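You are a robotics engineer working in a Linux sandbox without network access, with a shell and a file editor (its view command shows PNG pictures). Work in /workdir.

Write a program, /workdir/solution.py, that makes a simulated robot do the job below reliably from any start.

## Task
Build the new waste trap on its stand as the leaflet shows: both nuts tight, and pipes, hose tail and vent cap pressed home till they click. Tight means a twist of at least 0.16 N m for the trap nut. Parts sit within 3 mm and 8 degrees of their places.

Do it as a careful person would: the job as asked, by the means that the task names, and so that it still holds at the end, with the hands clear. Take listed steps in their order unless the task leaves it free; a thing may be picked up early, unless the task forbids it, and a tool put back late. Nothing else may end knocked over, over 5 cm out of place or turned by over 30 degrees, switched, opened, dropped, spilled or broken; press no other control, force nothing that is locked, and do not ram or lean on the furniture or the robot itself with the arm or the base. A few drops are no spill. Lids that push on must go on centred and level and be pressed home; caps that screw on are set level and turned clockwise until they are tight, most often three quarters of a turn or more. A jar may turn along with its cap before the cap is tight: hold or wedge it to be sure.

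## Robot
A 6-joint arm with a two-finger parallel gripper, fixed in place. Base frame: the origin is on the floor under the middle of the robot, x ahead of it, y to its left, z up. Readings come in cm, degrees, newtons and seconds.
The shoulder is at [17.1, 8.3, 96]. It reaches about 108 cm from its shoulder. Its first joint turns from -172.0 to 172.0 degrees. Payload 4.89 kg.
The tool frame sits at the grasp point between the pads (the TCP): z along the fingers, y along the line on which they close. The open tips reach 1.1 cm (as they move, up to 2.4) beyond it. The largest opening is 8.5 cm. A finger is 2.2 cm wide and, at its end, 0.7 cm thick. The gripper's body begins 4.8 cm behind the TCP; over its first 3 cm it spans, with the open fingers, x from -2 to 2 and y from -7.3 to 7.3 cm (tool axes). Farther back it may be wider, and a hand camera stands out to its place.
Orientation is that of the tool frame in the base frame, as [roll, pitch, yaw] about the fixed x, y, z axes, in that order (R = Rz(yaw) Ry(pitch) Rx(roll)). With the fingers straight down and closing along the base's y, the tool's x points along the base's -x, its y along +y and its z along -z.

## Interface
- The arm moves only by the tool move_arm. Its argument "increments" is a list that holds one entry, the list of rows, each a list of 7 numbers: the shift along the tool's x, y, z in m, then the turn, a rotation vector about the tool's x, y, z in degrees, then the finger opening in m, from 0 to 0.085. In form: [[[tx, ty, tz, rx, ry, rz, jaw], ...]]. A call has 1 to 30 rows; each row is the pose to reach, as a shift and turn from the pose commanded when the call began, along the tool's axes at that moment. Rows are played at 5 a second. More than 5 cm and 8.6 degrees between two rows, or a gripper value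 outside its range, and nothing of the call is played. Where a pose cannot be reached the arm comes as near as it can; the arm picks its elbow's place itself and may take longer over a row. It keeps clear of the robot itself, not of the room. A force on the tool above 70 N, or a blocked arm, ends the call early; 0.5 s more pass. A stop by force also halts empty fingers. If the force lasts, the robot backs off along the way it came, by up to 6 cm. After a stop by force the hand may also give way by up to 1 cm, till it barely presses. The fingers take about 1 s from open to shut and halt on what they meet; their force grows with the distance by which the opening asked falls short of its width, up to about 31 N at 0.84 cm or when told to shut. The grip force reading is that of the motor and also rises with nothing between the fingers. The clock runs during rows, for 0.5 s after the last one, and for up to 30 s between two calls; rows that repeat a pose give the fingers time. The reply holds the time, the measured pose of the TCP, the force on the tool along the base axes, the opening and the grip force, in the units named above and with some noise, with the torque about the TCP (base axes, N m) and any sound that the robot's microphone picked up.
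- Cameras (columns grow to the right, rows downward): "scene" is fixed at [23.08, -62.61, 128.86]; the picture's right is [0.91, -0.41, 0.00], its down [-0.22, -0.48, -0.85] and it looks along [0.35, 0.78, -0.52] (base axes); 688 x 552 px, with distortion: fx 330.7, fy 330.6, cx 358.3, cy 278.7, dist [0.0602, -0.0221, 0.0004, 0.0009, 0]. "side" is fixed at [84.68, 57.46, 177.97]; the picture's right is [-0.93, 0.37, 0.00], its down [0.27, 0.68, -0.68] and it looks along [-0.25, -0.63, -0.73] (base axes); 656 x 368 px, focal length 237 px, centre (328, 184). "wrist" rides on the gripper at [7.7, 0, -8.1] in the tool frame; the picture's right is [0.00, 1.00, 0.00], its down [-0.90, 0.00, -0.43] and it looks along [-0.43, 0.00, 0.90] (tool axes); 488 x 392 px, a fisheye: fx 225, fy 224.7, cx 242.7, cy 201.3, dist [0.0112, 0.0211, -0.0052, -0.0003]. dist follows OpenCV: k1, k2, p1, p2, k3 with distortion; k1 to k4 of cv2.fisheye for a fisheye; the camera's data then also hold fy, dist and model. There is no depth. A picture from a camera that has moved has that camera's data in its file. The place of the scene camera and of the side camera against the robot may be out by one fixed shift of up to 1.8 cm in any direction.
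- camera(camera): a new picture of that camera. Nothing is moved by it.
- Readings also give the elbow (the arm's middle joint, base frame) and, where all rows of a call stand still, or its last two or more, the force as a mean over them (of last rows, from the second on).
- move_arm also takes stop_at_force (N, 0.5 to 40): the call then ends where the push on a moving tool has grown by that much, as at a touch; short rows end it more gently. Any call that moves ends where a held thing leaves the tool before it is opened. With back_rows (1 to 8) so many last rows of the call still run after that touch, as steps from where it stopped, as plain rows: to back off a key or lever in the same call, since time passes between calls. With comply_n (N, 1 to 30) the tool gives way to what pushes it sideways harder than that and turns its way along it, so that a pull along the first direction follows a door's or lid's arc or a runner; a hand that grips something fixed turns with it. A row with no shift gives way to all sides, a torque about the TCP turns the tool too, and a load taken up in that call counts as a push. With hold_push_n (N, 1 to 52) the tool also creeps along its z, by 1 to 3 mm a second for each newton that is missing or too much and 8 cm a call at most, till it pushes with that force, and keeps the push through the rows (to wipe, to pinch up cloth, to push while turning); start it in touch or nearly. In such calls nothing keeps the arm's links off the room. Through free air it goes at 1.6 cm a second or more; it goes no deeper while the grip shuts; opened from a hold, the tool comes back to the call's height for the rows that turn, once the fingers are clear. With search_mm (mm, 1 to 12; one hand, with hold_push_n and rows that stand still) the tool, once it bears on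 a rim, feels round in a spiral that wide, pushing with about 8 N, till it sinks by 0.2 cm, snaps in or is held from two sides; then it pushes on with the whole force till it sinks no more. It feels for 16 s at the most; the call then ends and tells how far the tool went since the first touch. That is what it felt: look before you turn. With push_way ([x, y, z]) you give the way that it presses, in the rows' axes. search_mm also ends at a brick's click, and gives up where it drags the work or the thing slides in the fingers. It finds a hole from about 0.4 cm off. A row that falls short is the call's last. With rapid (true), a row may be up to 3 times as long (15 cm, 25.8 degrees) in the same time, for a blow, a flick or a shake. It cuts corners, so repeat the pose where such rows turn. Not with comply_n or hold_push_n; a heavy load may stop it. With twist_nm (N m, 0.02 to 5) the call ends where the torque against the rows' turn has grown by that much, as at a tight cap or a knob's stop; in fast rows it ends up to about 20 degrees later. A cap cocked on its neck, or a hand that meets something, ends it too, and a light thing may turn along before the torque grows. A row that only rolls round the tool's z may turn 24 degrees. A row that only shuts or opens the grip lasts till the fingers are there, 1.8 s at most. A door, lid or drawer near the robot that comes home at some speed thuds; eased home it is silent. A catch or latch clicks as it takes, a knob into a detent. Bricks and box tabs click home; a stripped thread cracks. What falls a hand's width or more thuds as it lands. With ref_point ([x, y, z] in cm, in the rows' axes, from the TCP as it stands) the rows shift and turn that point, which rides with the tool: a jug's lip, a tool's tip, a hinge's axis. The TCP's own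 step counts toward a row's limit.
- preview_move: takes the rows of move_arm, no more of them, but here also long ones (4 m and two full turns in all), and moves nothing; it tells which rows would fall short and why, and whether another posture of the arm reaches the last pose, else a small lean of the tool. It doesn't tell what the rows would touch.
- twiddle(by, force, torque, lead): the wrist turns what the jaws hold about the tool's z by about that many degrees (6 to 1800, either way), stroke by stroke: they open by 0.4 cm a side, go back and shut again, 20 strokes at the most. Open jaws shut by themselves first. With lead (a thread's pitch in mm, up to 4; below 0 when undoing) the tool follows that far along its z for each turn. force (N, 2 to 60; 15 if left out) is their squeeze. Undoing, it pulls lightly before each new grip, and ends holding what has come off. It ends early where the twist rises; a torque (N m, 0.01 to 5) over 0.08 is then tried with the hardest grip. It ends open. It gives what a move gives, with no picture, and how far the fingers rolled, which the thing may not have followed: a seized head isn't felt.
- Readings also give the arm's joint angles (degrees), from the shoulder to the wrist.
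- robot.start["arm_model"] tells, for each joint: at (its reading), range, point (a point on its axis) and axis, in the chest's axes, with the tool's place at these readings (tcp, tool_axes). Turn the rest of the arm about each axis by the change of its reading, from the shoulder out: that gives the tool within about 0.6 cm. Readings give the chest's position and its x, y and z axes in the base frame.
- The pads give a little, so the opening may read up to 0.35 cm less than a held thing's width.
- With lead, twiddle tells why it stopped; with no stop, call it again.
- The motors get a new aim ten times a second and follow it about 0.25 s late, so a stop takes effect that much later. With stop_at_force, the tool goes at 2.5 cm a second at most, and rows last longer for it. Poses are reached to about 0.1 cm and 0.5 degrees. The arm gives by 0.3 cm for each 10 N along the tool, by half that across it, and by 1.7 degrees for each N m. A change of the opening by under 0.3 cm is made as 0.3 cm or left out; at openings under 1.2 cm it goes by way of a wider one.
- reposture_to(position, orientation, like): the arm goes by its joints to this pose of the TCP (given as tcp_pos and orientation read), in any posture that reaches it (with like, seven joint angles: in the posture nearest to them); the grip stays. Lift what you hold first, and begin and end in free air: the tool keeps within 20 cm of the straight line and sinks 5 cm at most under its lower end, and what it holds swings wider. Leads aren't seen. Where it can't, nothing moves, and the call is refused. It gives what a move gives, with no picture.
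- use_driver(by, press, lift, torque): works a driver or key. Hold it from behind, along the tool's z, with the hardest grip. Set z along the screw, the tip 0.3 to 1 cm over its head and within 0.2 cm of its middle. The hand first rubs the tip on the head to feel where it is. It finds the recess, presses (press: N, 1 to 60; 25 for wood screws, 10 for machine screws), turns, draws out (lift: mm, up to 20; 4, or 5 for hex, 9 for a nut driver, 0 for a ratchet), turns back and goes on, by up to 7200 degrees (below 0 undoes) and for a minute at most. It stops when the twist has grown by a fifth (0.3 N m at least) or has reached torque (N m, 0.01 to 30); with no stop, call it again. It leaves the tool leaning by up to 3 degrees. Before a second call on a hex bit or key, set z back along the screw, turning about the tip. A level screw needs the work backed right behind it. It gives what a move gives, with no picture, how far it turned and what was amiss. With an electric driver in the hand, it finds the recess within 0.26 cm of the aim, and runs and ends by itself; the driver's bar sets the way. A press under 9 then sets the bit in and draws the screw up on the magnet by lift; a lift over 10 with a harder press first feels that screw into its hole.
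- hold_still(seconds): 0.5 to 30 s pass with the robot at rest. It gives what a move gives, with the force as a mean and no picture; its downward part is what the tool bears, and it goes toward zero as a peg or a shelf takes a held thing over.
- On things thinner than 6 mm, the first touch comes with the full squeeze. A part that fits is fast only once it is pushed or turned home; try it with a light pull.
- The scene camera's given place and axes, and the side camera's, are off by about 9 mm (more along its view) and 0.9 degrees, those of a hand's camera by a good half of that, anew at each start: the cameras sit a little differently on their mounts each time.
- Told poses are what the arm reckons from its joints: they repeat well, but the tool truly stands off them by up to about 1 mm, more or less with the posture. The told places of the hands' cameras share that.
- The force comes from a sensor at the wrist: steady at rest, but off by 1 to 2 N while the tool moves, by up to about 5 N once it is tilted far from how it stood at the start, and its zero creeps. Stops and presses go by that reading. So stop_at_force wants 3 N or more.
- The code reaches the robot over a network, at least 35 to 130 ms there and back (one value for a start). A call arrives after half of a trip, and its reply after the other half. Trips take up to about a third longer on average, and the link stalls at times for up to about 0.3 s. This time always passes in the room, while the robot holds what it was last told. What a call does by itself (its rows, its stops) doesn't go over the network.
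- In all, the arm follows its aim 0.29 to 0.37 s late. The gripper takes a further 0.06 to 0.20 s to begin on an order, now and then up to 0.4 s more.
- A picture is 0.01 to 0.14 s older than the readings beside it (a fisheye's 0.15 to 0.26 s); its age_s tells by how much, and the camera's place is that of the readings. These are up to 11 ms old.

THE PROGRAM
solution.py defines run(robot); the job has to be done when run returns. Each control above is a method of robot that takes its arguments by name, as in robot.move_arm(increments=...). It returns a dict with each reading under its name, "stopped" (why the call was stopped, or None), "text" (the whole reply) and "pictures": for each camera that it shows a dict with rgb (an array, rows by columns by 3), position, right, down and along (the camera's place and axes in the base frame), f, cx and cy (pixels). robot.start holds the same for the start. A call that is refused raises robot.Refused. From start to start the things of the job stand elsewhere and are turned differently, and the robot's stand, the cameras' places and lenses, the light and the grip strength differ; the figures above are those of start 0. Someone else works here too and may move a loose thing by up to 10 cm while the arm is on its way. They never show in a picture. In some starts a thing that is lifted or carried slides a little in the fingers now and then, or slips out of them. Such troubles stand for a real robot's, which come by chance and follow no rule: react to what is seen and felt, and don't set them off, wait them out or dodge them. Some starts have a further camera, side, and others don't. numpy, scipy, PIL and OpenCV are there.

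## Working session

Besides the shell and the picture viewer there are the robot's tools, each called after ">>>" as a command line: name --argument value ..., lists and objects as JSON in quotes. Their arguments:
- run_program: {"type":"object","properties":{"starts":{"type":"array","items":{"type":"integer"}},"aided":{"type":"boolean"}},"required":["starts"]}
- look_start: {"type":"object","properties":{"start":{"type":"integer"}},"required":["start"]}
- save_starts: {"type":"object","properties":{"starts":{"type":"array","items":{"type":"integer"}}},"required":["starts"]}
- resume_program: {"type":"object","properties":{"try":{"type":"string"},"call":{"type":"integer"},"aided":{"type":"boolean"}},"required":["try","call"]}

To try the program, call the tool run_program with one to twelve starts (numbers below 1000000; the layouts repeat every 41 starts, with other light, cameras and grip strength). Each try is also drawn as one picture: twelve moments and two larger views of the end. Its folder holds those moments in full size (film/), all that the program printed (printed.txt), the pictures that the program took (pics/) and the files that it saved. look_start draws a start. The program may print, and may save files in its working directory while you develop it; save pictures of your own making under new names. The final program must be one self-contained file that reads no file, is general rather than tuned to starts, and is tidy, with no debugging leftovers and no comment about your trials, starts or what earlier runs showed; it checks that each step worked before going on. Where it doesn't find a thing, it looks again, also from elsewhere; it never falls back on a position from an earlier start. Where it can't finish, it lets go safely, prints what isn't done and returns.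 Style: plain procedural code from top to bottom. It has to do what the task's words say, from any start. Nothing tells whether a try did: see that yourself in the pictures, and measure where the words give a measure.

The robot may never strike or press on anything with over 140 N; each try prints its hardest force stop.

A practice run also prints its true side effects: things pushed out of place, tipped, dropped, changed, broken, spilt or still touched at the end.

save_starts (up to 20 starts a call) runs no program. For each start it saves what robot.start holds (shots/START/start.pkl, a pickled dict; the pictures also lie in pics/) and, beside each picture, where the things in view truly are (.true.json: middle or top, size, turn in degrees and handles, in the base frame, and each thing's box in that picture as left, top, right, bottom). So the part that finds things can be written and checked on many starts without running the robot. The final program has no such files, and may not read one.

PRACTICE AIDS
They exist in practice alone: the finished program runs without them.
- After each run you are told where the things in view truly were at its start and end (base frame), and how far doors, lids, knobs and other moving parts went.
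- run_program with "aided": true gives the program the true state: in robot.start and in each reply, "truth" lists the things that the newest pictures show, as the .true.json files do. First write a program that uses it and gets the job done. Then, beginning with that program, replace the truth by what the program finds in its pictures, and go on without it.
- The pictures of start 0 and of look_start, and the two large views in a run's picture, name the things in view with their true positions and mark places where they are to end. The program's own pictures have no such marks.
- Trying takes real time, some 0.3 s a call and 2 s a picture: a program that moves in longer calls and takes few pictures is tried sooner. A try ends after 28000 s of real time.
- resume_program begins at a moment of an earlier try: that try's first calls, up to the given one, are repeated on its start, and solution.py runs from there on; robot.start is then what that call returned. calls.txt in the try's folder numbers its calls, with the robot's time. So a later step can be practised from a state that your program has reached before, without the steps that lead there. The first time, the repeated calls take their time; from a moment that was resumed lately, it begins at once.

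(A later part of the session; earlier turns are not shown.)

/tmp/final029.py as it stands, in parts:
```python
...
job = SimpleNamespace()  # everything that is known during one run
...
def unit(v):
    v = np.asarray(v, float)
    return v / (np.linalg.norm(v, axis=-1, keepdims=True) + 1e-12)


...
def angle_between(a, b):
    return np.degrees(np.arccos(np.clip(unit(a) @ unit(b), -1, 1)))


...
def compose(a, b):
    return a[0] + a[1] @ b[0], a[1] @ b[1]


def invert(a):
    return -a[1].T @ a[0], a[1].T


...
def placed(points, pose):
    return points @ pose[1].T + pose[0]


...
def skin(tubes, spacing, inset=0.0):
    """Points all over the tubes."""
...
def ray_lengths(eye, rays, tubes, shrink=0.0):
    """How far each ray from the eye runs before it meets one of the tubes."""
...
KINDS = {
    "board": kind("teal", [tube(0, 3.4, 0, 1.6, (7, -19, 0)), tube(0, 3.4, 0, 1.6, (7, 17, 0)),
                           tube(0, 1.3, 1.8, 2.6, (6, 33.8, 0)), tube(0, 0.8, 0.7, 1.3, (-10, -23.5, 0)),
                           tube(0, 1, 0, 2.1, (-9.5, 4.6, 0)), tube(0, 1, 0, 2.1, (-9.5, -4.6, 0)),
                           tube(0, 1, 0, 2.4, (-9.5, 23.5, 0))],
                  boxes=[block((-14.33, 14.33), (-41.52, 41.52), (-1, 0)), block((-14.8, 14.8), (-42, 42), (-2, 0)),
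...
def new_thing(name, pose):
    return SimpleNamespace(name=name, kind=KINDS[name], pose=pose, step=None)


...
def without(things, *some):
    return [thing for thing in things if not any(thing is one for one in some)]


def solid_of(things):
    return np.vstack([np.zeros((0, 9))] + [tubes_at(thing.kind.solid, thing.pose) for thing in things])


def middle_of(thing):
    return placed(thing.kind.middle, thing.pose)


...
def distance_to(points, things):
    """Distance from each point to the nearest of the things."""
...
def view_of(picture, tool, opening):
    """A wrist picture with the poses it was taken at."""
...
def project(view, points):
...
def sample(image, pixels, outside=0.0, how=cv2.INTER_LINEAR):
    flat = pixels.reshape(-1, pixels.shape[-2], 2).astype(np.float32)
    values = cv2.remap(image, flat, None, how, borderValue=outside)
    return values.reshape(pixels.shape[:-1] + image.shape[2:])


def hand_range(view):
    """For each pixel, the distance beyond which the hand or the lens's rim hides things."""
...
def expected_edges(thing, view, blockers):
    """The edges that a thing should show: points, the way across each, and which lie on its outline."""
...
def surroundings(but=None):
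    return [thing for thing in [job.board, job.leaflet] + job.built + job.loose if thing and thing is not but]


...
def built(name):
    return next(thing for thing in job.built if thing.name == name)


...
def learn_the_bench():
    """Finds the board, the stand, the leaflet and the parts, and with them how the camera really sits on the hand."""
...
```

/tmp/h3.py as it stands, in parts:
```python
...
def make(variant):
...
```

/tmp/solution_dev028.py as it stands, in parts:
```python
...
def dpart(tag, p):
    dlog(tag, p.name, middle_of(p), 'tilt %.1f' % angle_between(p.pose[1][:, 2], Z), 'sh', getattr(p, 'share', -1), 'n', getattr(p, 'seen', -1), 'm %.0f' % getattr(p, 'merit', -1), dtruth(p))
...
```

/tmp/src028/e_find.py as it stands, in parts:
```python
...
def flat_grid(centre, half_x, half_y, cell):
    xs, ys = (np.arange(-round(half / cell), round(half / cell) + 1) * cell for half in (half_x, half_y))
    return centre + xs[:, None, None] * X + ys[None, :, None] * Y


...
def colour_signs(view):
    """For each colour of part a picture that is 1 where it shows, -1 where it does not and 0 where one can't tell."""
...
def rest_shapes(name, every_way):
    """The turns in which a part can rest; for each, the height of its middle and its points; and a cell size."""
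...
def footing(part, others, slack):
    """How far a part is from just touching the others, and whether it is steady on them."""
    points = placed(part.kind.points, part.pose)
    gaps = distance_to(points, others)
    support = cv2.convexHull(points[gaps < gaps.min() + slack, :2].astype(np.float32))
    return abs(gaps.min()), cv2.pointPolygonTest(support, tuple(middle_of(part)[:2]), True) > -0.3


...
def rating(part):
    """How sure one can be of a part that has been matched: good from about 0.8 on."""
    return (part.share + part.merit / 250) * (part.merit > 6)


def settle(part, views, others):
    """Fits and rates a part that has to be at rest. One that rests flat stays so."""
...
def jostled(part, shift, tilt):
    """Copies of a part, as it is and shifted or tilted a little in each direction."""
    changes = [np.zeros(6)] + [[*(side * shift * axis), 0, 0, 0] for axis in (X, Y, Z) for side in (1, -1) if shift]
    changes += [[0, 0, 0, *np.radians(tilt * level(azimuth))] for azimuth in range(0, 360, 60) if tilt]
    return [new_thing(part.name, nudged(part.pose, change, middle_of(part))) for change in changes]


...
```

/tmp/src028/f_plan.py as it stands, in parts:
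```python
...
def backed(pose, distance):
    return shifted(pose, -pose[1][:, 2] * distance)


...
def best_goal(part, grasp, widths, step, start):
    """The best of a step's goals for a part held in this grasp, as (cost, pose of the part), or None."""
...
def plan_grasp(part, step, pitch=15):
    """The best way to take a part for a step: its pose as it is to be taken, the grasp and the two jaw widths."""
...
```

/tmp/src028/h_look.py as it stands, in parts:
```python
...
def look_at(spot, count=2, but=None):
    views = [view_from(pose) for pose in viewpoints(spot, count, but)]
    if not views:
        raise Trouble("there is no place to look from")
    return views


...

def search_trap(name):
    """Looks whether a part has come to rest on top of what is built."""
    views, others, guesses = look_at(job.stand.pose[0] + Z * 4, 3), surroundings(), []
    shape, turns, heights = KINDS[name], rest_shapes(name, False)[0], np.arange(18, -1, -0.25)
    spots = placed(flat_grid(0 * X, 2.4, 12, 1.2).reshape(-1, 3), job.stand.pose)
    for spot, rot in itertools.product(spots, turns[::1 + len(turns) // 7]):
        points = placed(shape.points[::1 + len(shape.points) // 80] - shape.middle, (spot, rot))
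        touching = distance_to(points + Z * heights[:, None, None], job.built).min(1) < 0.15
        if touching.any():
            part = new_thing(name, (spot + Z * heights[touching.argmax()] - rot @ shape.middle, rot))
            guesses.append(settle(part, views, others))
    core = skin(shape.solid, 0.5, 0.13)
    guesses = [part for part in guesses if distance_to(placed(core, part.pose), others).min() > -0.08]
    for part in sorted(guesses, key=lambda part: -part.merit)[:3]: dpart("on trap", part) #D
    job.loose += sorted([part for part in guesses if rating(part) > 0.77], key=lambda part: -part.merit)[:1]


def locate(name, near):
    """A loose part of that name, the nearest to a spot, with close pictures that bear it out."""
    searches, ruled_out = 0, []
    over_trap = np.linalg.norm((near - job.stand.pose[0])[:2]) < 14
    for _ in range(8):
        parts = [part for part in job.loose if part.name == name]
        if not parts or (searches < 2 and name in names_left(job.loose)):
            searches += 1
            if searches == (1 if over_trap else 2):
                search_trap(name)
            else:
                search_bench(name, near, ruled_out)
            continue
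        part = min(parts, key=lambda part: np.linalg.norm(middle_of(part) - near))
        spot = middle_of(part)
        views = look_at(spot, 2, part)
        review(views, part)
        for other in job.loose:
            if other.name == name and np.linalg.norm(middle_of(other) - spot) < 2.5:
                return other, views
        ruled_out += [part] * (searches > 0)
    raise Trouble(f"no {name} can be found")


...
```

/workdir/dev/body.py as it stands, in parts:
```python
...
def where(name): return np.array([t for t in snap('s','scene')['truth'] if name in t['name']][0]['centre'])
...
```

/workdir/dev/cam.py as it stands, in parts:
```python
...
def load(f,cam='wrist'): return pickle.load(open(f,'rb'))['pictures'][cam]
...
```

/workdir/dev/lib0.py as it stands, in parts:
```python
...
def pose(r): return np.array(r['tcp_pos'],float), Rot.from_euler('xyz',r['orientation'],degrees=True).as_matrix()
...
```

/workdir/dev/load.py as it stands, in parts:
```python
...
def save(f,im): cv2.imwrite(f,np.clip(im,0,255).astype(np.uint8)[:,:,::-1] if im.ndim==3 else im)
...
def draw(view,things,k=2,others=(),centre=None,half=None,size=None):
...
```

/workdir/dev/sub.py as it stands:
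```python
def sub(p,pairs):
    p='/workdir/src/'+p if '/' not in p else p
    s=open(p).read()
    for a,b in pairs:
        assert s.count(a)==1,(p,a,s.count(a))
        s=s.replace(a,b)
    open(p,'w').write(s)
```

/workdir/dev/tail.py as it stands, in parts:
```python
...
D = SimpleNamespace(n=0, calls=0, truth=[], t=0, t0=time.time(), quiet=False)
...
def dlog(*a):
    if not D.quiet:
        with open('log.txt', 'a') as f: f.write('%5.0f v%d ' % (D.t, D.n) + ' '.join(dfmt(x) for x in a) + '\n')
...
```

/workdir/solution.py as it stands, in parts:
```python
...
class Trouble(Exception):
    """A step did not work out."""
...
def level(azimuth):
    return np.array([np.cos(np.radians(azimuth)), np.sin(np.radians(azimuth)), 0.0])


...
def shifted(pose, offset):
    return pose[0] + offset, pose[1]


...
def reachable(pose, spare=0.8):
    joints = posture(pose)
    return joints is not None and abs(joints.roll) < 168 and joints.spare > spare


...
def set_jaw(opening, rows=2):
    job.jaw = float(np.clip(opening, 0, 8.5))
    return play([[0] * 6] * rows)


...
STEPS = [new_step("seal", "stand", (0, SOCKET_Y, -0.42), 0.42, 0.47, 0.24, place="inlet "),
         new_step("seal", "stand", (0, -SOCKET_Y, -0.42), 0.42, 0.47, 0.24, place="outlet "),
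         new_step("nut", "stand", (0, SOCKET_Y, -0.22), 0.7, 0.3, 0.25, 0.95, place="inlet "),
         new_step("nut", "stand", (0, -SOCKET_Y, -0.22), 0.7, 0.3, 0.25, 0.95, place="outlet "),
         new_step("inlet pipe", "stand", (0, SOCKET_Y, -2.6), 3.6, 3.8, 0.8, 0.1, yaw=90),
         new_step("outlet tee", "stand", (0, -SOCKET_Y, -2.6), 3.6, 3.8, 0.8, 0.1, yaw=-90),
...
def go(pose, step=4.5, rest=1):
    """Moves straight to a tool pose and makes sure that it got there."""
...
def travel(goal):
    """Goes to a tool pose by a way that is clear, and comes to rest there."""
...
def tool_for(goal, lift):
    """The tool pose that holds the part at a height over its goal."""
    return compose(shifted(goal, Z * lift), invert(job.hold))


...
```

View /tmp/m1.png

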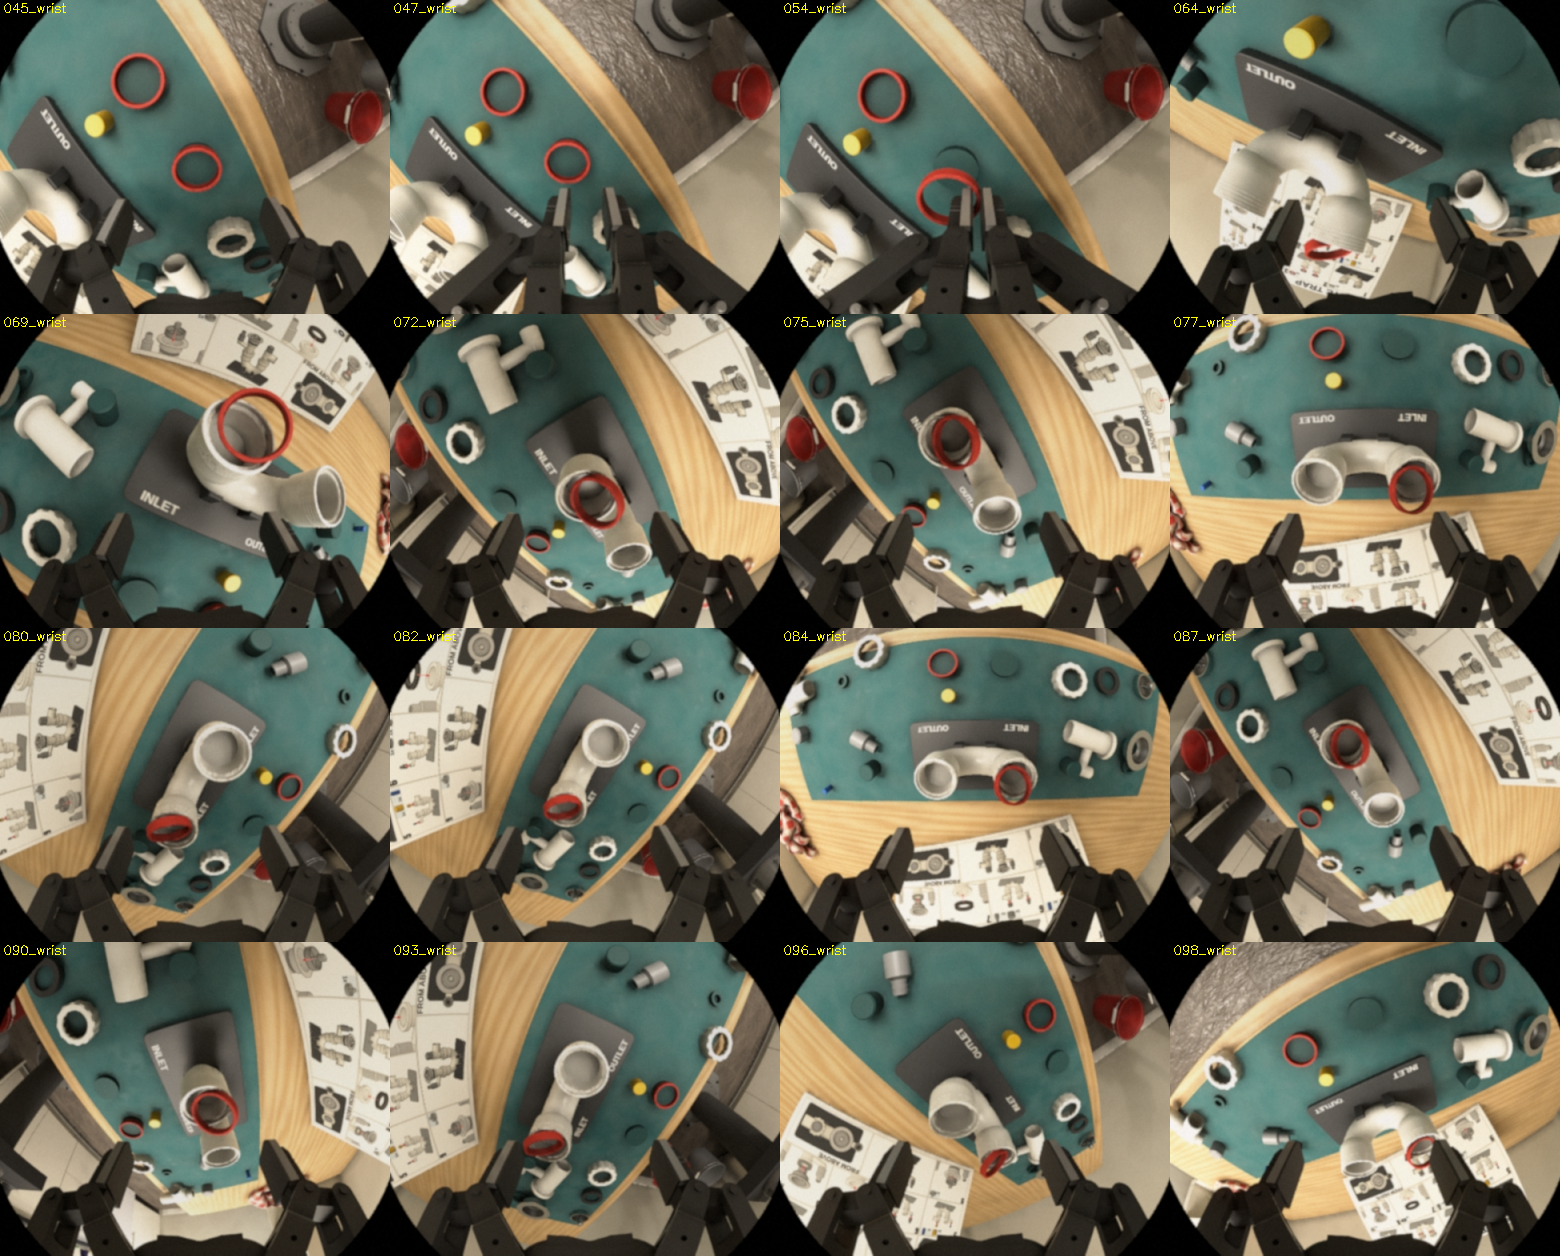

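View /tmp/m2.png

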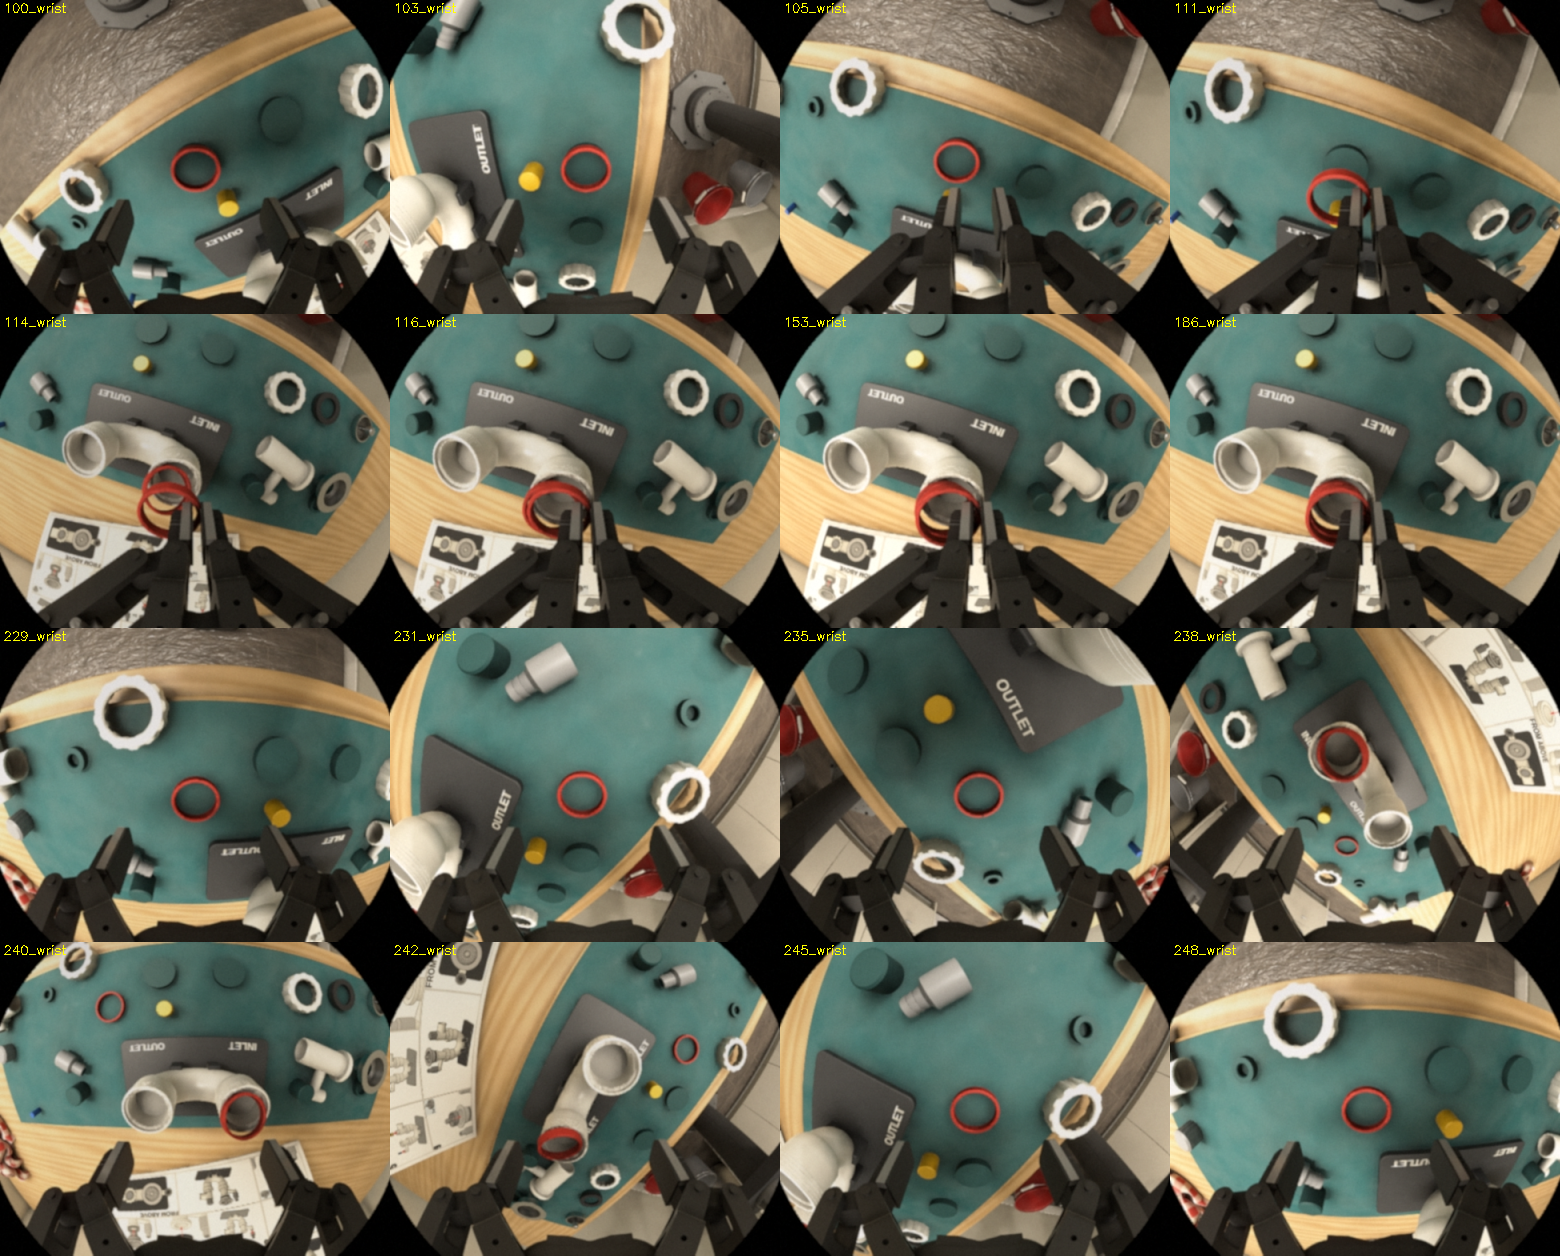

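```bash
cd /workdir && cat runs/029_start243/pics/084_wrist.json | head -c 900; echo; grep -n '#D' src/h_look.py src/i_handle.py src/j_job.py src/c_arm.py src/d_sight.py | cut -c1-170; cat dev/tr.py | head -30; grep -l 'trap' runs/02[5678]*/log.txt | head; grep -h -i 'search_trap\|on trap\|on the trap' runs/02*/log.txt | head -20
```

```text
{"position": [75.51, 1.09, 105.0], "right": [0.0003, 1.0, -0.0021], "down": [0.901, 0.0007, 0.4338], "along": [0.4338, -0.002, -0.901], "f": 225.0, "cx": 242.7, "cy": 201.3, "fy": 224.7, "dist": [0.0112, 0.0211, -0.0052, -0.0003], "model": "fisheye", "age_s": 0.198}
src/h_look.py:100:    dlog("bench", job.camera_error[0], rotvec_of(job.camera_error[1]), job.board.pose[0], job.stand.pose[0], agreement(job.stand, close), job.leaflet an
src/h_look.py:101:    for part in job.loose: dpart("found", part) #D
src/h_look.py:112:            dpart("review", better) #D
src/h_look.py:121:            dpart("refound", part) #D
src/h_look.py:145:            for part in job.loose: dpart("search", part) #D
src/h_look.py:163:    for part in sorted(guesses, key=lambda part: -part.merit)[:3]: dpart("on trap", part) #D
src/h_look.py:194:    dlog("built", shares @ counts / max(counts.sum(), 1), counts.sum(), job.stand.pose[0], heading(job.stand.pose[1][:, 0])) #D
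src/h_look.py:220:    dlog("STAND MOVED", job.stand.pose[0], heading(job.stand.pose[1][:, 0])) #D
src/h_look.py:231:            dpart("check", found) #D
src/i_handle.py:25:    dlog("grip", name, width, job.width) #D
src/i_handle.py:41:    dlog("before grasp", share, seen) #D
src/i_handle.py:45:    dpart("final", part) #D
src/i_handle.py:75:    dheld(part, best) #D
src/i_handle.py:92:    dlog("aside", goal[0], goal[1][0], angle_between(goal[1][1][:, 2], Z)) #D
src/i_handle.py:102:    dplan("plan aside", plan) #D
src/i_handle.py:115:        dplan("plan", plan) #D
src/i_handle.py:136:    dlog("  aim", copies[0].pose[0] - base.pose[0], job.held.pose[0] - seat_of(step)[0]) #D
src/i_handle.py:150:    dlog("  short", job.held.pose[0] - goal[0], job.force) #D
src/i_handle.py:155:        dlog("  short", job.held.pose[0] - goal[0], job.force) #D
src/i_handle.py:164:        dlog("  peck", offsets[tried] + ring * (height > step.mouth - 0.1)) #D
src/j_job.py:39:    dpart("inspect", best); dlog("  off", off, tilt) #D
src/j_job.py:67:        dlog("stroke", turned, twist, job.pose[0] - tool[0]) #D
src/j_job.py:96:    dlog("turn", pipe.name, "m %.0f" % max(fits)[0], "yaw error", yaw_error(pipe, step), dtruth(pipe)) #D
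src/j_job.py:144:    dlog("touch", job.pose[0] - tool[0]) #D
src/j_job.py:250:                dstep(steps_left()[0]) #D
src/j_job.py:255:            dlog("TROUBLE", trouble) #D
src/j_job.py:277:    if dresume(robot): return #D
src/c_arm.py:83:    dreply(reply) #D
src/d_sight.py:16:    dview(reply) #D
import sys,re
# tr.py run [context] : troubles with context
run=sys.argv[1]; n=int(sys.argv[2]) if len(sys.argv)>2 else 4
L=open(f'/workdir/runs/{run}/log.txt').read().split('\n')
def sh(l):
    l=re.sub(r' +',' ',l); l=l.replace('stopped in row','row').replace('the force on the tool changed by as much as was asked; the commanded pose now lies on the r','FORCE').replace('the commanded pose is now the measured one','').replace('the tool went since the first touch:','went')
    return re.sub(r'(?<![\d])0\.','.',l)[:170]
L2=[]
for l in L:
    if not L2 or l!=L2[-1]: L2.append(l)
L=L2
if len(sys.argv)>3:
    a,b=int(sys.argv[2]),int(sys.argv[3])
    for l in L:
        if l and a<=int(l.split()[0])<=b and not (len(sys.argv)>4 and re.search(sys.argv[4],l)): print(sh(l))
else:
    last=-1
    for i,l in enumerate(L):
        if 'TROUBLE' in l:
            for j in range(max(last+1,i-n),i+1): print(sh(L[j]))
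            print(); last=i
runs/026_start200/log.txt
runs/026_start203/log.txt
runs/026_start204/log.txt
runs/026_start205/log.txt
runs/026_start207/log.txt
runs/027_start214/log.txt
runs/027_start215/log.txt
runs/027_start219/log.txt
runs/027_start220/log.txt
runs/027_start222/log.txt
 1374 v194 on trap gasket [ 83.11 -11.49  95.1 ] tilt 31.1 sh 0.50 n 225 m 0 ERR [ 36.01 -80.39  94.7 ] tilt 0 yaw -16.0
 1374 v194 on trap gasket [80.3   1.91 93.48] tilt 11.9 sh 0.23 n 266 m -0 ERR [ 33.2  -66.99  93.08] tilt 0 yaw -16.0
 1374 v194 on trap gasket [ 81.99 -15.86  93.76] tilt 10.0 sh 0.23 n 169 m -0 ERR [ 34.89 -84.76  93.36] tilt 0 yaw -16.0
 1711 v241 on trap gasket [80.23  2.1  93.48] tilt 11.6 sh 0.25 n 253 m -0 ERR [ 33.13 -66.8   93.08] tilt 0 yaw -16.0
 1711 v241 on trap gasket [81.13  7.31 96.23] tilt 8.0 sh 0.14 n 171 m -0 ERR [ 34.03 -61.59  95.83] tilt 0 yaw -16.0
 1711 v241 on trap gasket [ 81.84 -15.82  93.68] tilt 9.1 sh 0.21 n 173 m -0 ERR [ 34.74 -84.72  93.28] tilt 0 yaw -16.0
 1979 v280 on trap gasket [81.03  7.27 96.06] tilt 12.1 sh 0.17 n 121 m -0 ERR [ 33.93 -61.63  95.66] tilt 0 yaw -16.0
 1979 v280 on trap gasket [ 83.92 -15.78  92.39] tilt 26.9 sh 0.34 n 146 m -0 ERR [ 36.82 -84.68  91.99] tilt 0 yaw -16.0
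 1979 v280 on trap gasket [ 82.75 -14.63  92.92] tilt 22.9 sh 0.20 n 142 m -0 ERR [ 35.65 -83.53  92.52] tilt 0 yaw -16.0
  350 v57 on trap nut [83.14  1.12 89.14] tilt 175.2 sh 0.31 n 482 m -0 
  350 v57 on trap nut [83.17  4.58 89.36] tilt 165.1 sh 0.36 n 487 m -0 
  350 v57 on trap nut [83.11  5.86 89.  ] tilt 172.0 sh 0.30 n 493 m -0 
 1108 v149 on trap bowl [82.72  5.66 94.9 ] tilt 65.8 sh 0.26 n 199 m -0 
 1108 v149 on trap bowl [80.73 24.57 97.89] tilt 58.0 sh 0.25 n 219 m -1 
 1108 v149 on trap bowl [80.81  7.52 98.29] tilt 58.1 sh 0.22 n 184 m -4 
 1190 v185 on trap bowl [80.5   3.81 93.8 ] tilt 35.8 sh 0.21 n 143 m -0 
 1190 v185 on trap bowl [81.43 15.09 98.08] tilt 65.4 sh 0.30 n 277 m -0 
 1190 v185 on trap bowl [82.8   4.28 95.52] tilt 166.7 sh 0.21 n 166 m -0 
 1004 v137 on trap gasket [71.09 11.91 96.98] tilt 22.5 sh 0.12 n 146 m -0 
 1004 v137 on trap gasket [73.12 -5.58 95.85] tilt 31.8 sh 0.49 n 242 m -0 
```

```bash
cd /workdir && cat > dev/replay.py <<'EOF'
# replay.py: rebuilds the state of a run of the final build from its pictures
exec(open('/workdir/dev/load.py').read())
import json
MOUNT=None
def pic(run,n,opening=8.5):
    global MOUNT
    f=f'/workdir/runs/{run}/pics/{n:03d}_wrist'
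    p=json.load(open(f+'.json')); p['rgb']=cv2.imread(f+'.png')[:,:,::-1].copy()
    v=view_of(p,None,opening)
    v.tool=compose(v.told,invert((np.array([7.7,0,-8.1]),Rotation.from_matrix(np.array([[0,1,0],[-.901,0,-.434],[-.434,0,.901]]).T).as_matrix())))
    return v
def learn(run):
    global take_view, go, travel, set_jaw
    ns=sorted(int(f.split('/')[-1][:3]) for f in glob.glob(f'/workdir/runs/{run}/pics/*_wrist.png'))[1:]
    it=iter(ns); first=pic(run,0)
    p0=json.load(open(f'/workdir/runs/{run}/pics/000_wrist.json')); p0['rgb']=first.rgb
    def tv():
        v=pic(run,next(it)); job.pose=v.tool; return v
    take_view=tv; go=travel=set_jaw=lambda *a,**k:None
    vars(job).update(robot=SimpleNamespace(start={'pictures':{'wrist':p0}}), board=None, leaflet=None, built=[], loose=[], held=None, handled=None, seated=None,
                     misses=[], threaded=False, clicks=0, snaps=0, in_doubt=False, searches=0, troubles=0, jaw=8.5, width=8.5, pose=first.tool,
                     camera_error=(np.zeros(3), np.eye(3)), tints=[(-0.39, -0.03), (0.22, -0.42)], bare_bench=[])
    learn_the_bench()
    print('next picture', next(it))
EOF
cat > /tmp/r1.py <<'EOF'
exec(open('/workdir/dev/replay.py').read())
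learn('029_start243')
print(job.stand.pose[0], job.camera_error[0], [(p.name, middle_of(p)) for p in job.loose])
pickle.dump({k:v for k,v in vars(job).items() if k not in ('robot','bare_bench')}, open('/tmp/s243.pkl','wb'))
EOF
time python3 /tmp/r1.py; for f in runs/02[5678]*/log.txt; do n=$(grep -c 'on trap' $f); [ $n -gt 0 ] && echo $f $(grep 'on trap' $f | head -1 | cut -c1-90); done
```

```text
next picture 42
[83.19  1.1  85.9 ] [-0.14 -0.14  0.62] [('seal', array([68.24,  5.66, 76.37])), ('seal', array([68.19, -3.55, 76.37])), ('check valve', array([ 88.56, -31.08,  76.2 ])), ('vent float', array([73.38, -2.73, 76.16])), ('outlet tee', array([ 65.95, -33.97,  76.97])), ('inlet pipe', array([81.29, 20.36, 76.69])), ('strainer', array([66.66, 35.09, 76.73])), ('bowl', array([79.72, 32.64, 77.23])), ('hose tail', array([ 79.61, -18.13,  76.37])), ('vent cap', array([ 75.74, -35.53,  76.47])), ('nut', array([ 64.03, -15.9 ,  75.95])), ('nut', array([69.68, 16.67, 75.9 ])), ('gasket', array([68.17, 24.58, 76.25]))]
runs/026_start200/log.txt 350 v57 on trap nut [83.14 1.12 89.14] tilt 175.2 sh 0.31 n 482 m -0
runs/026_start203/log.txt 1108 v149 on trap bowl [82.72 5.66 94.9 ] tilt 65.8 sh 0.26 n 199 m -0
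runs/026_start204/log.txt 1190 v185 on trap bowl [80.5 3.81 93.8 ] tilt 35.8 sh 0.21 n 143 m -0
runs/026_start205/log.txt 1004 v137 on trap gasket [71.09 11.91 96.98] tilt 22.5 sh 0.12 n 146 m -0
runs/026_start207/log.txt 429 v60 on trap inlet pipe [ 76.83 -10.99 90.92] tilt 45.4 sh 0.17 n 404 m -0
runs/027_start214/log.txt 1185 v162 on trap gasket [75.96 6.64 96.1 ] tilt 16.3 sh 0.30 n 158 m -0
runs/027_start215/log.txt 976 v145 on trap gasket [64.95 -8.46 92.68] tilt 17.1 sh 0.19 n 175 m -0
runs/027_start219/log.txt 852 v122 on trap hose tail [85.65 9.45 94.75] tilt 71.7 sh 0.31 n 169 m -0
runs/027_start220/log.txt 1394 v220 on trap strainer [88.67 20.91 96.98] tilt 144.8 sh 0.51 n 241 m 2
runs/027_start222/log.txt 422 v60 on trap inlet pipe [77.04 -7. 89.35] tilt 90.1 sh 0.20 n 397 m -0
runs/028_start233/log.txt 902 v128 on trap hose tail [85.07 10.08 93.82] tilt 119.7 sh 0.29 n 209 m -0
runs/028_start261/log.txt 1192 v164 on trap strainer [87.36 6.55 97.96] tilt 9.1 sh 0.55 n 233 m 2
real	0m18.832s
user	0m22.988s
sys	0m0.119s
```

```bash
cd /workdir && sed -n 148,168p src/h_look.py && cat > /tmp/e1.py <<'EOF'
exec(open('/workdir/dev/sub.py').read())
src=open('/workdir/src/h_look.py').read()
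a=src.index('def search_trap(name):'); b=src.index('def locate(name, near):')
new='''def search_trap(name):
    """Looks whether a part has come to rest on top of what is built."""
    job.loose += find_on_trap(name, look_at(job.stand.pose[0] + Z * 4, 4))


'''
open('/workdir/src/h_look.py','w').write(src[:a]+new+src[b:])
open('/workdir/src/e_find.py','a').write('''def edge_field(view, colour):
    """Which way the edges in a picture run, as the cosine and sine of the doubled angle. The edges of what is
    built are left out, and for a vivid colour all that lie away from it."""
    wanted = cv2.dilate(np.uint8((colour_signs(view)[colour] > 0) | (colour == "plain")), np.ones((5, 5)))
    for thing in job.built:
        for pixel in project(view, expected_edges(thing, view, solid_of(without(job.built, thing)))[0]):
            cv2.circle(wanted, pixel.round().astype(int), 2, 0, -1)
    field = ((cv2.Sobel(view.rgb, -1, 1, 0) + 1j * cv2.Sobel(view.rgb, -1, 0, 1)) ** 2).sum(2)
    field *= wanted * (hand_range(view) > 100) / (np.abs(field) + 60 ** 2)
    return cv2.GaussianBlur(np.dstack([field.real, field.imag]).astype(np.float32), (0, 0), 2)


def edge_score(part, middles, view, field):
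    """For each of the places of its middle, how well a part's edges run with those in a picture."""
    points, across, outline = (values[::1 + len(values) // 70] for values in expected_edges(part, view, solid_of([])))
    if not len(points):
        return 0
    doubled = (unit(project(view, points + across * 0.01) - project(view, points)) @ [1, 1j]) ** 2
    found = sample(field, project(view, points - middle_of(part) + middles[:, None])) @ [1, 1j]
    return (found / doubled).real @ np.where(outline, 1, 0.5) / len(points)


def guesses_on_trap(name, views, cell=0.2):
    """The unlike poses in which a part, set down on top of what is built, best matches the edges in the pictures."""
    shape, fields = KINDS[name], [edge_field(view, KINDS[name].colour) for view in views]
    grid, sky = flat_grid(job.stand.pose[0], 24, 24, cell), job.stand.pose[0] + Z * 1e4
    tops = sky[2] - ray_lengths(sky, unit(grid - sky).reshape(-1, 3), solid_of(job.built)).reshape(grid.shape[:2])
    cells, ranked, kept = np.argwhere(tops[::2, ::2] > 0) * 2, [], []
    turns, _, clouds, _ = rest_shapes(name, True)
    for rot, cloud in zip(turns, clouds[:, ::1 + clouds.shape[1] // 200]):
        under = cells[:, None] + np.round(cloud[:, :2] / cell).astype(int)
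        heights = (tops[under[..., 0], under[..., 1]] - cloud[:, 2]).max(1)
        middles = (grid[tuple(cells.T)] * [1, 1, 0] + Z * heights[:, None])[heights > 0]
        middles = np.vstack([middles - Z * depth for depth in (0, 0.5, 1)])
        part = new_thing(name, (middles.mean(0) - rot @ shape.middle, rot))
        scores = sum(edge_score(part, middles, view, field) for view, field in zip(views, fields)) + 0 * middles[:, 0]
        ranked.append((scores.max(), (middles[scores.argmax()] - rot @ shape.middle, rot)))
    ranked.sort(key=lambda entry: -entry[0])
    for score, pose in ranked[:25]:
        kept.append(new_thing(name, pose))
        kept[-1].score = score
    return kept


def find_on_trap(name, views):
    """The part of that name that the pictures show lying on what is built, in a list that may be empty."""
    others, core = surroundings(), skin(KINDS[name].solid, 0.5, 0.13)
    guesses = sorted([settle(part, views, others) for part in guesses_on_trap(name, views)], key=lambda p: -p.merit)
    guesses += [settle(part, views, others) for guess in guesses[:2] for part in jostled(guess, 0.5, 15)]
    guesses = [part for part in guesses if distance_to(placed(core, part.pose), others).min() > -0.08]
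    for part in sorted(guesses, key=lambda part: -part.merit)[:3]: dpart("on trap", part) #D
    return sorted([part for part in guesses if rating(part) > 0.77], key=lambda part: -part.merit)[:1]


''')
EOF
tail -5 src/e_find.py; python3 /tmp/e1.py; cat > /tmp/r2.py <<'EOF'
exec(open('/workdir/dev/replay.py').read())
vars(job).update(pickle.load(open('/tmp/s243.pkl','rb')))
for t in surroundings(): t.kind=KINDS[t.name]
job.loose=job.loose[2:]
ims=[]
for ns in ([75,77,80],[84,87,82],[238,240,242]):
    vs=[pic('029_start243',n) for n in ns]
    t=time.time(); gs=guesses_on_trap('seal',vs); print('t',time.time()-t)
    for g in gs[:5]:
        a=(middle_of(g),angle_between(g.pose[1][:,2],Z),g.score); settle(g,vs,surroundings()); print(a[0],'%.0f %.2f'%a[1:],'->',middle_of(g),'%.0f sh %.2f m %.0f'%(angle_between(g.pose[1][:,2],Z),g.share,g.merit),footing(g,surroundings(),.2))
    t=time.time(); f=find_on_trap('seal',vs); print('t',time.time()-t,[(middle_of(g),g.share,g.merit) for g in f])
    ims+=[draw(v,f or gs[:1],centre=middle_of((f or gs)[0]),half=5,size=300) for v in vs]
save('/tmp/o.png',grid(ims,3))
EOF
python3 /tmp/r2.py
```

```text
def search_trap(name):
    """Looks whether a part has come to rest on top of what is built."""
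    views, others, guesses = look_at(job.stand.pose[0] + Z * 4, 3), surroundings(), []
    shape, turns, heights = KINDS[name], rest_shapes(name, False)[0], np.arange(18, -1, -0.25)
    spots = placed(flat_grid(0 * X, 2.4, 12, 1.2).reshape(-1, 3), job.stand.pose)
    for spot, rot in itertools.product(spots, turns[::1 + len(turns) // 7]):
        points = placed(shape.points[::1 + len(shape.points) // 80] - shape.middle, (spot, rot))
        touching = distance_to(points + Z * heights[:, None, None], job.built).min(1) < 0.15
        if touching.any():
            part = new_thing(name, (spot + Z * heights[touching.argmax()] - rot @ shape.middle, rot))
            guesses.append(settle(part, views, others))
    core = skin(shape.solid, 0.5, 0.13)
    guesses = [part for part in guesses if distance_to(placed(core, part.pose), others).min() > -0.08]
    for part in sorted(guesses, key=lambda part: -part.merit)[:3]: dpart("on trap", part) #D
    job.loose += sorted([part for part in guesses if rating(part) > 0.77], key=lambda part: -part.merit)[:1]


def locate(name, near):
    """A loose part of that name, the nearest to a spot, with close pictures that bear it out."""
            if sure or (likely and every_way):
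                found.append(part)
                wanted.remove(part.name)
                hidden = [mask | covered(view, [part]) for view, mask in zip(views, hidden)]
    return found
t 2.7887167930603027
[83.99  5.1  86.46] 23 0.75 -> [83.74  5.33 86.39] 11 sh 0.52 m 7 (np.float64(0.006282110879463343), True)
[83.99  5.1  86.21] 157 0.74 -> [83.74  5.33 86.39] 154 sh 0.57 m 8 (np.float64(0.045576476757171885), True)
[83.99  5.1  86.26] 45 0.73 -> [83.75  5.31 86.38] 33 sh 0.87 m 35 (np.float64(0.0025480567352702543), True)
[83.99  5.1  86.25] 23 0.73 -> [83.72  5.33 86.41] 22 sh 0.58 m 8 (np.float64(0.043856040725237744), True)
[83.99  5.1  86.51] 157 0.72 -> [83.74  5.33 86.38] 167 sh 0.55 m 7 (np.float64(0.009336577365949394), True)
t 4.091525077819824 [(array([83.75,  5.31, 86.38]), np.float64(0.8715183112941647), np.float64(35.40223248941069))]
t 2.7617247104644775
[83.99  5.1  86.07] 157 0.73 -> [83.98  5.29 85.9 ] 160 sh 0.48 m 3 (np.float64(0.24152432464482854), True)
[83.99  5.1  86.08] 23 0.73 -> [83.93  5.27 85.99] 22 sh 0.50 m 6 (np.float64(0.2010668606433167), True)
[83.99  5.1  86.25] 23 0.73 -> [83.89  5.31 86.04] 15 sh 0.47 m 4 (np.float64(0.11588411809392296), True)
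[83.99  5.1  86.21] 157 0.72 -> [83.9   5.29 86.  ] 164 sh 0.47 m 4 (np.float64(0.1473117871818791), True)
[83.99  5.1  86.46] 23 0.72 -> [83.85  5.32 86.14] 13 sh 0.52 m 5 (np.float64(0.11847106504358029), False)
t 3.8911538124084473 [(array([83.75,  5.31, 86.43]), np.float64(0.885419450397623), np.float64(33.665955863342546))]
t 2.742279529571533
[83.59  5.5  86.22] 23 0.79 -> [83.61  5.49 86.28] 22 sh 0.88 m 38 (np.float64(0.01477349900632996), True)
[83.59  5.5  86.2 ] 157 0.78 -> [83.61  5.49 86.28] 158 sh 0.90 m 41 (np.float64(0.024358999101082152), True)
[83.59  5.5  86.09] 157 0.74 -> [83.6   5.49 86.28] 158 sh 0.90 m 41 (np.float64(0.003383381491870452), True)
[83.59  5.5  86.27] 157 0.71 -> [83.61  5.49 86.28] 158 sh 0.89 m 40 (np.float64(0.014393371344892658), True)
[83.59  5.5  86.29] 23 0.71 -> [83.59  5.49 86.31] 20 sh 0.85 m 36 (np.float64(0.02978424913184874), True)
t 4.000558376312256 [(array([83.6 ,  5.49, 86.28]), np.float64(0.90095969069176), np.float64(41.56637323339563))]
```

```bash
cd /workdir && cat > dev/stress.py <<'EOF'


_insert = insert
D.dropped = set()
def insert(step):
    rng = np.random.default_rng(int(abs(job.camera_error[0][2]) * 1e6) + STEPS.index(step) if 0 else None)
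    if step.title in D.dropped or step.name in ('check valve', 'vent float') or (step.title.startswith('outlet') and step.name != 'outlet tee' and rng.random() < 0.5):
        return _insert(step)
    D.dropped.add(step.title)
    choice = best_goal(job.held, invert(job.hold), job.widths, step, job.pose)
    if choice is None: return _insert(step)
    travel(tool_for(choice[1], step.mouth + 4))
    off = level(rng.uniform(0, 360)) * rng.uniform(0.3, 0.9 if step.name in ('hose tail', 'vent cap', 'inlet pipe', 'outlet tee') else 1.7)
    h = step.mouth + rng.uniform(0.6, 1.8)
    pose = tool_for(shifted(choice[1], off), h)
    if not reachable(pose): return _insert(step)
    go(pose, 1)
    dlog('FORCED DROP', step.title, off, h - step.mouth)
    part, job.held = job.held, None
    set_jaw(job.widths[1], 6)
    go(backed(job.pose, 4), 1.5)
    part.pose = shifted(part.pose, Z * (job.board.pose[0][2] + 1.5 - middle_of(part)[2]))
    raise Trouble(f"the {part.name} was dropped on purpose")
EOF
cat > dev/make.sh <<'EOF'
#!/bin/sh
# make.sh dev | stress | final
cd /workdir
if [ "$1" = final ]; then cat src/*.py | grep -v '#D$' > solution.py; else cat src/*.py dev/tail.py > solution.py; fi
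if [ "$1" = stress ]; then cat dev/stress.py >> solution.py; fi
python3 -c "import ast;ast.parse(open('solution.py').read())" && wc -l solution.py
EOF
python3 - <<'EOF'
s=open('/workdir/src/e_find.py').read()
s=s.replace("    return found\ndef edge_field","    return found\n\n\ndef edge_field")
open('/workdir/src/e_find.py','w').write(s)
EOF
grep -n -B4 'def edge_field' src/e_find.py; tail -c 200 src/e_find.py | cat -A | tail -4; head -3 src/f_plan.py | cat -A | cut -c1-60
cat > /tmp/r3.py <<'EOF'
exec(open('/workdir/dev/replay.py').read())
vars(job).update(pickle.load(open('/tmp/s243.pkl','rb')))
for t in surroundings(): t.kind=KINDS[t.name]
job.loose=job.loose[2:]
vs=[pic('029_start243',n) for n in [75,77,80,84]]
for name in ['nut','inlet pipe','outlet tee','check valve','hose tail','vent cap','gasket','bowl','strainer']:
    t=time.time(); f=find_on_trap(name,vs); print(name,'t %.1f'%(time.time()-t),[(middle_of(g),g.share,g.merit) for g in f])
job.loose+=find_on_trap('seal',vs); print(plan_grasp(job.loose[-1],STEPS[0]))
EOF
python3 /tmp/r3.py
```

```text
317-                hidden = [mask | covered(view, [part]) for view, mask in zip(views, hidden)]
318-    return found
319-
320-
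321:def edge_field(view, colour):
    for part in sorted(guesses, key=lambda part: -part.merit)[:3]: dpart("on trap", part) #D$
    return sorted([part for part in guesses if rating(part) > 0.77], key=lambda part: -part.merit)[:1]$
$
$
$
$
# ----------------------------------------------------------
nut t 6.6 []
inlet pipe t 55.0 []
outlet tee t 52.3 []
check valve t 4.0 []
hose tail t 6.2 []
vent cap t 6.0 []
gasket t 5.7 []
bowl t 8.7 []
strainer t 7.1 []
namespace(cost=np.float64(1.8651375904119274), pose=(array([83.95,  5.19, 86.02]), array([[-0.65, -0.61, -0.46],
       [ 0.53, -0.79,  0.29],
       [-0.54, -0.06,  0.84]])), grasp=(array([-0.75, -1.79,  2.94]), array([[ 0.99, -0.16,  0.  ],
       [-0.16, -0.99, -0.  ],
       [ 0.  ,  0.  , -1.  ]])), widths=(0.62, 2.12), goal=(array([83.19,  5.7 , 85.48]), array([[-0.71, -0.71,  0.  ],
       [ 0.71, -0.71,  0.  ],
       [ 0.  ,  0.  ,  1.  ]])))
```

```bash
cd /workdir && python3 - <<'EOF'
exec(open('/workdir/dev/sub.py').read())
s=open('/workdir/src/e_find.py').read().rstrip('\n')+'\n'
open('/workdir/src/e_find.py','w').write(s)
sub('e_find.py',[("    cells, ranked, kept = np.argwhere(tops[::2, ::2] > 0) * 2, [], []\n","    stride, ranked, kept = 2 + bool(shape.rolls), [], []\n    cells = np.argwhere(tops[::stride, ::stride] > 0) * stride\n")])
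EOF
sh dev/make.sh stress
```

```text
2037 solution.py
```

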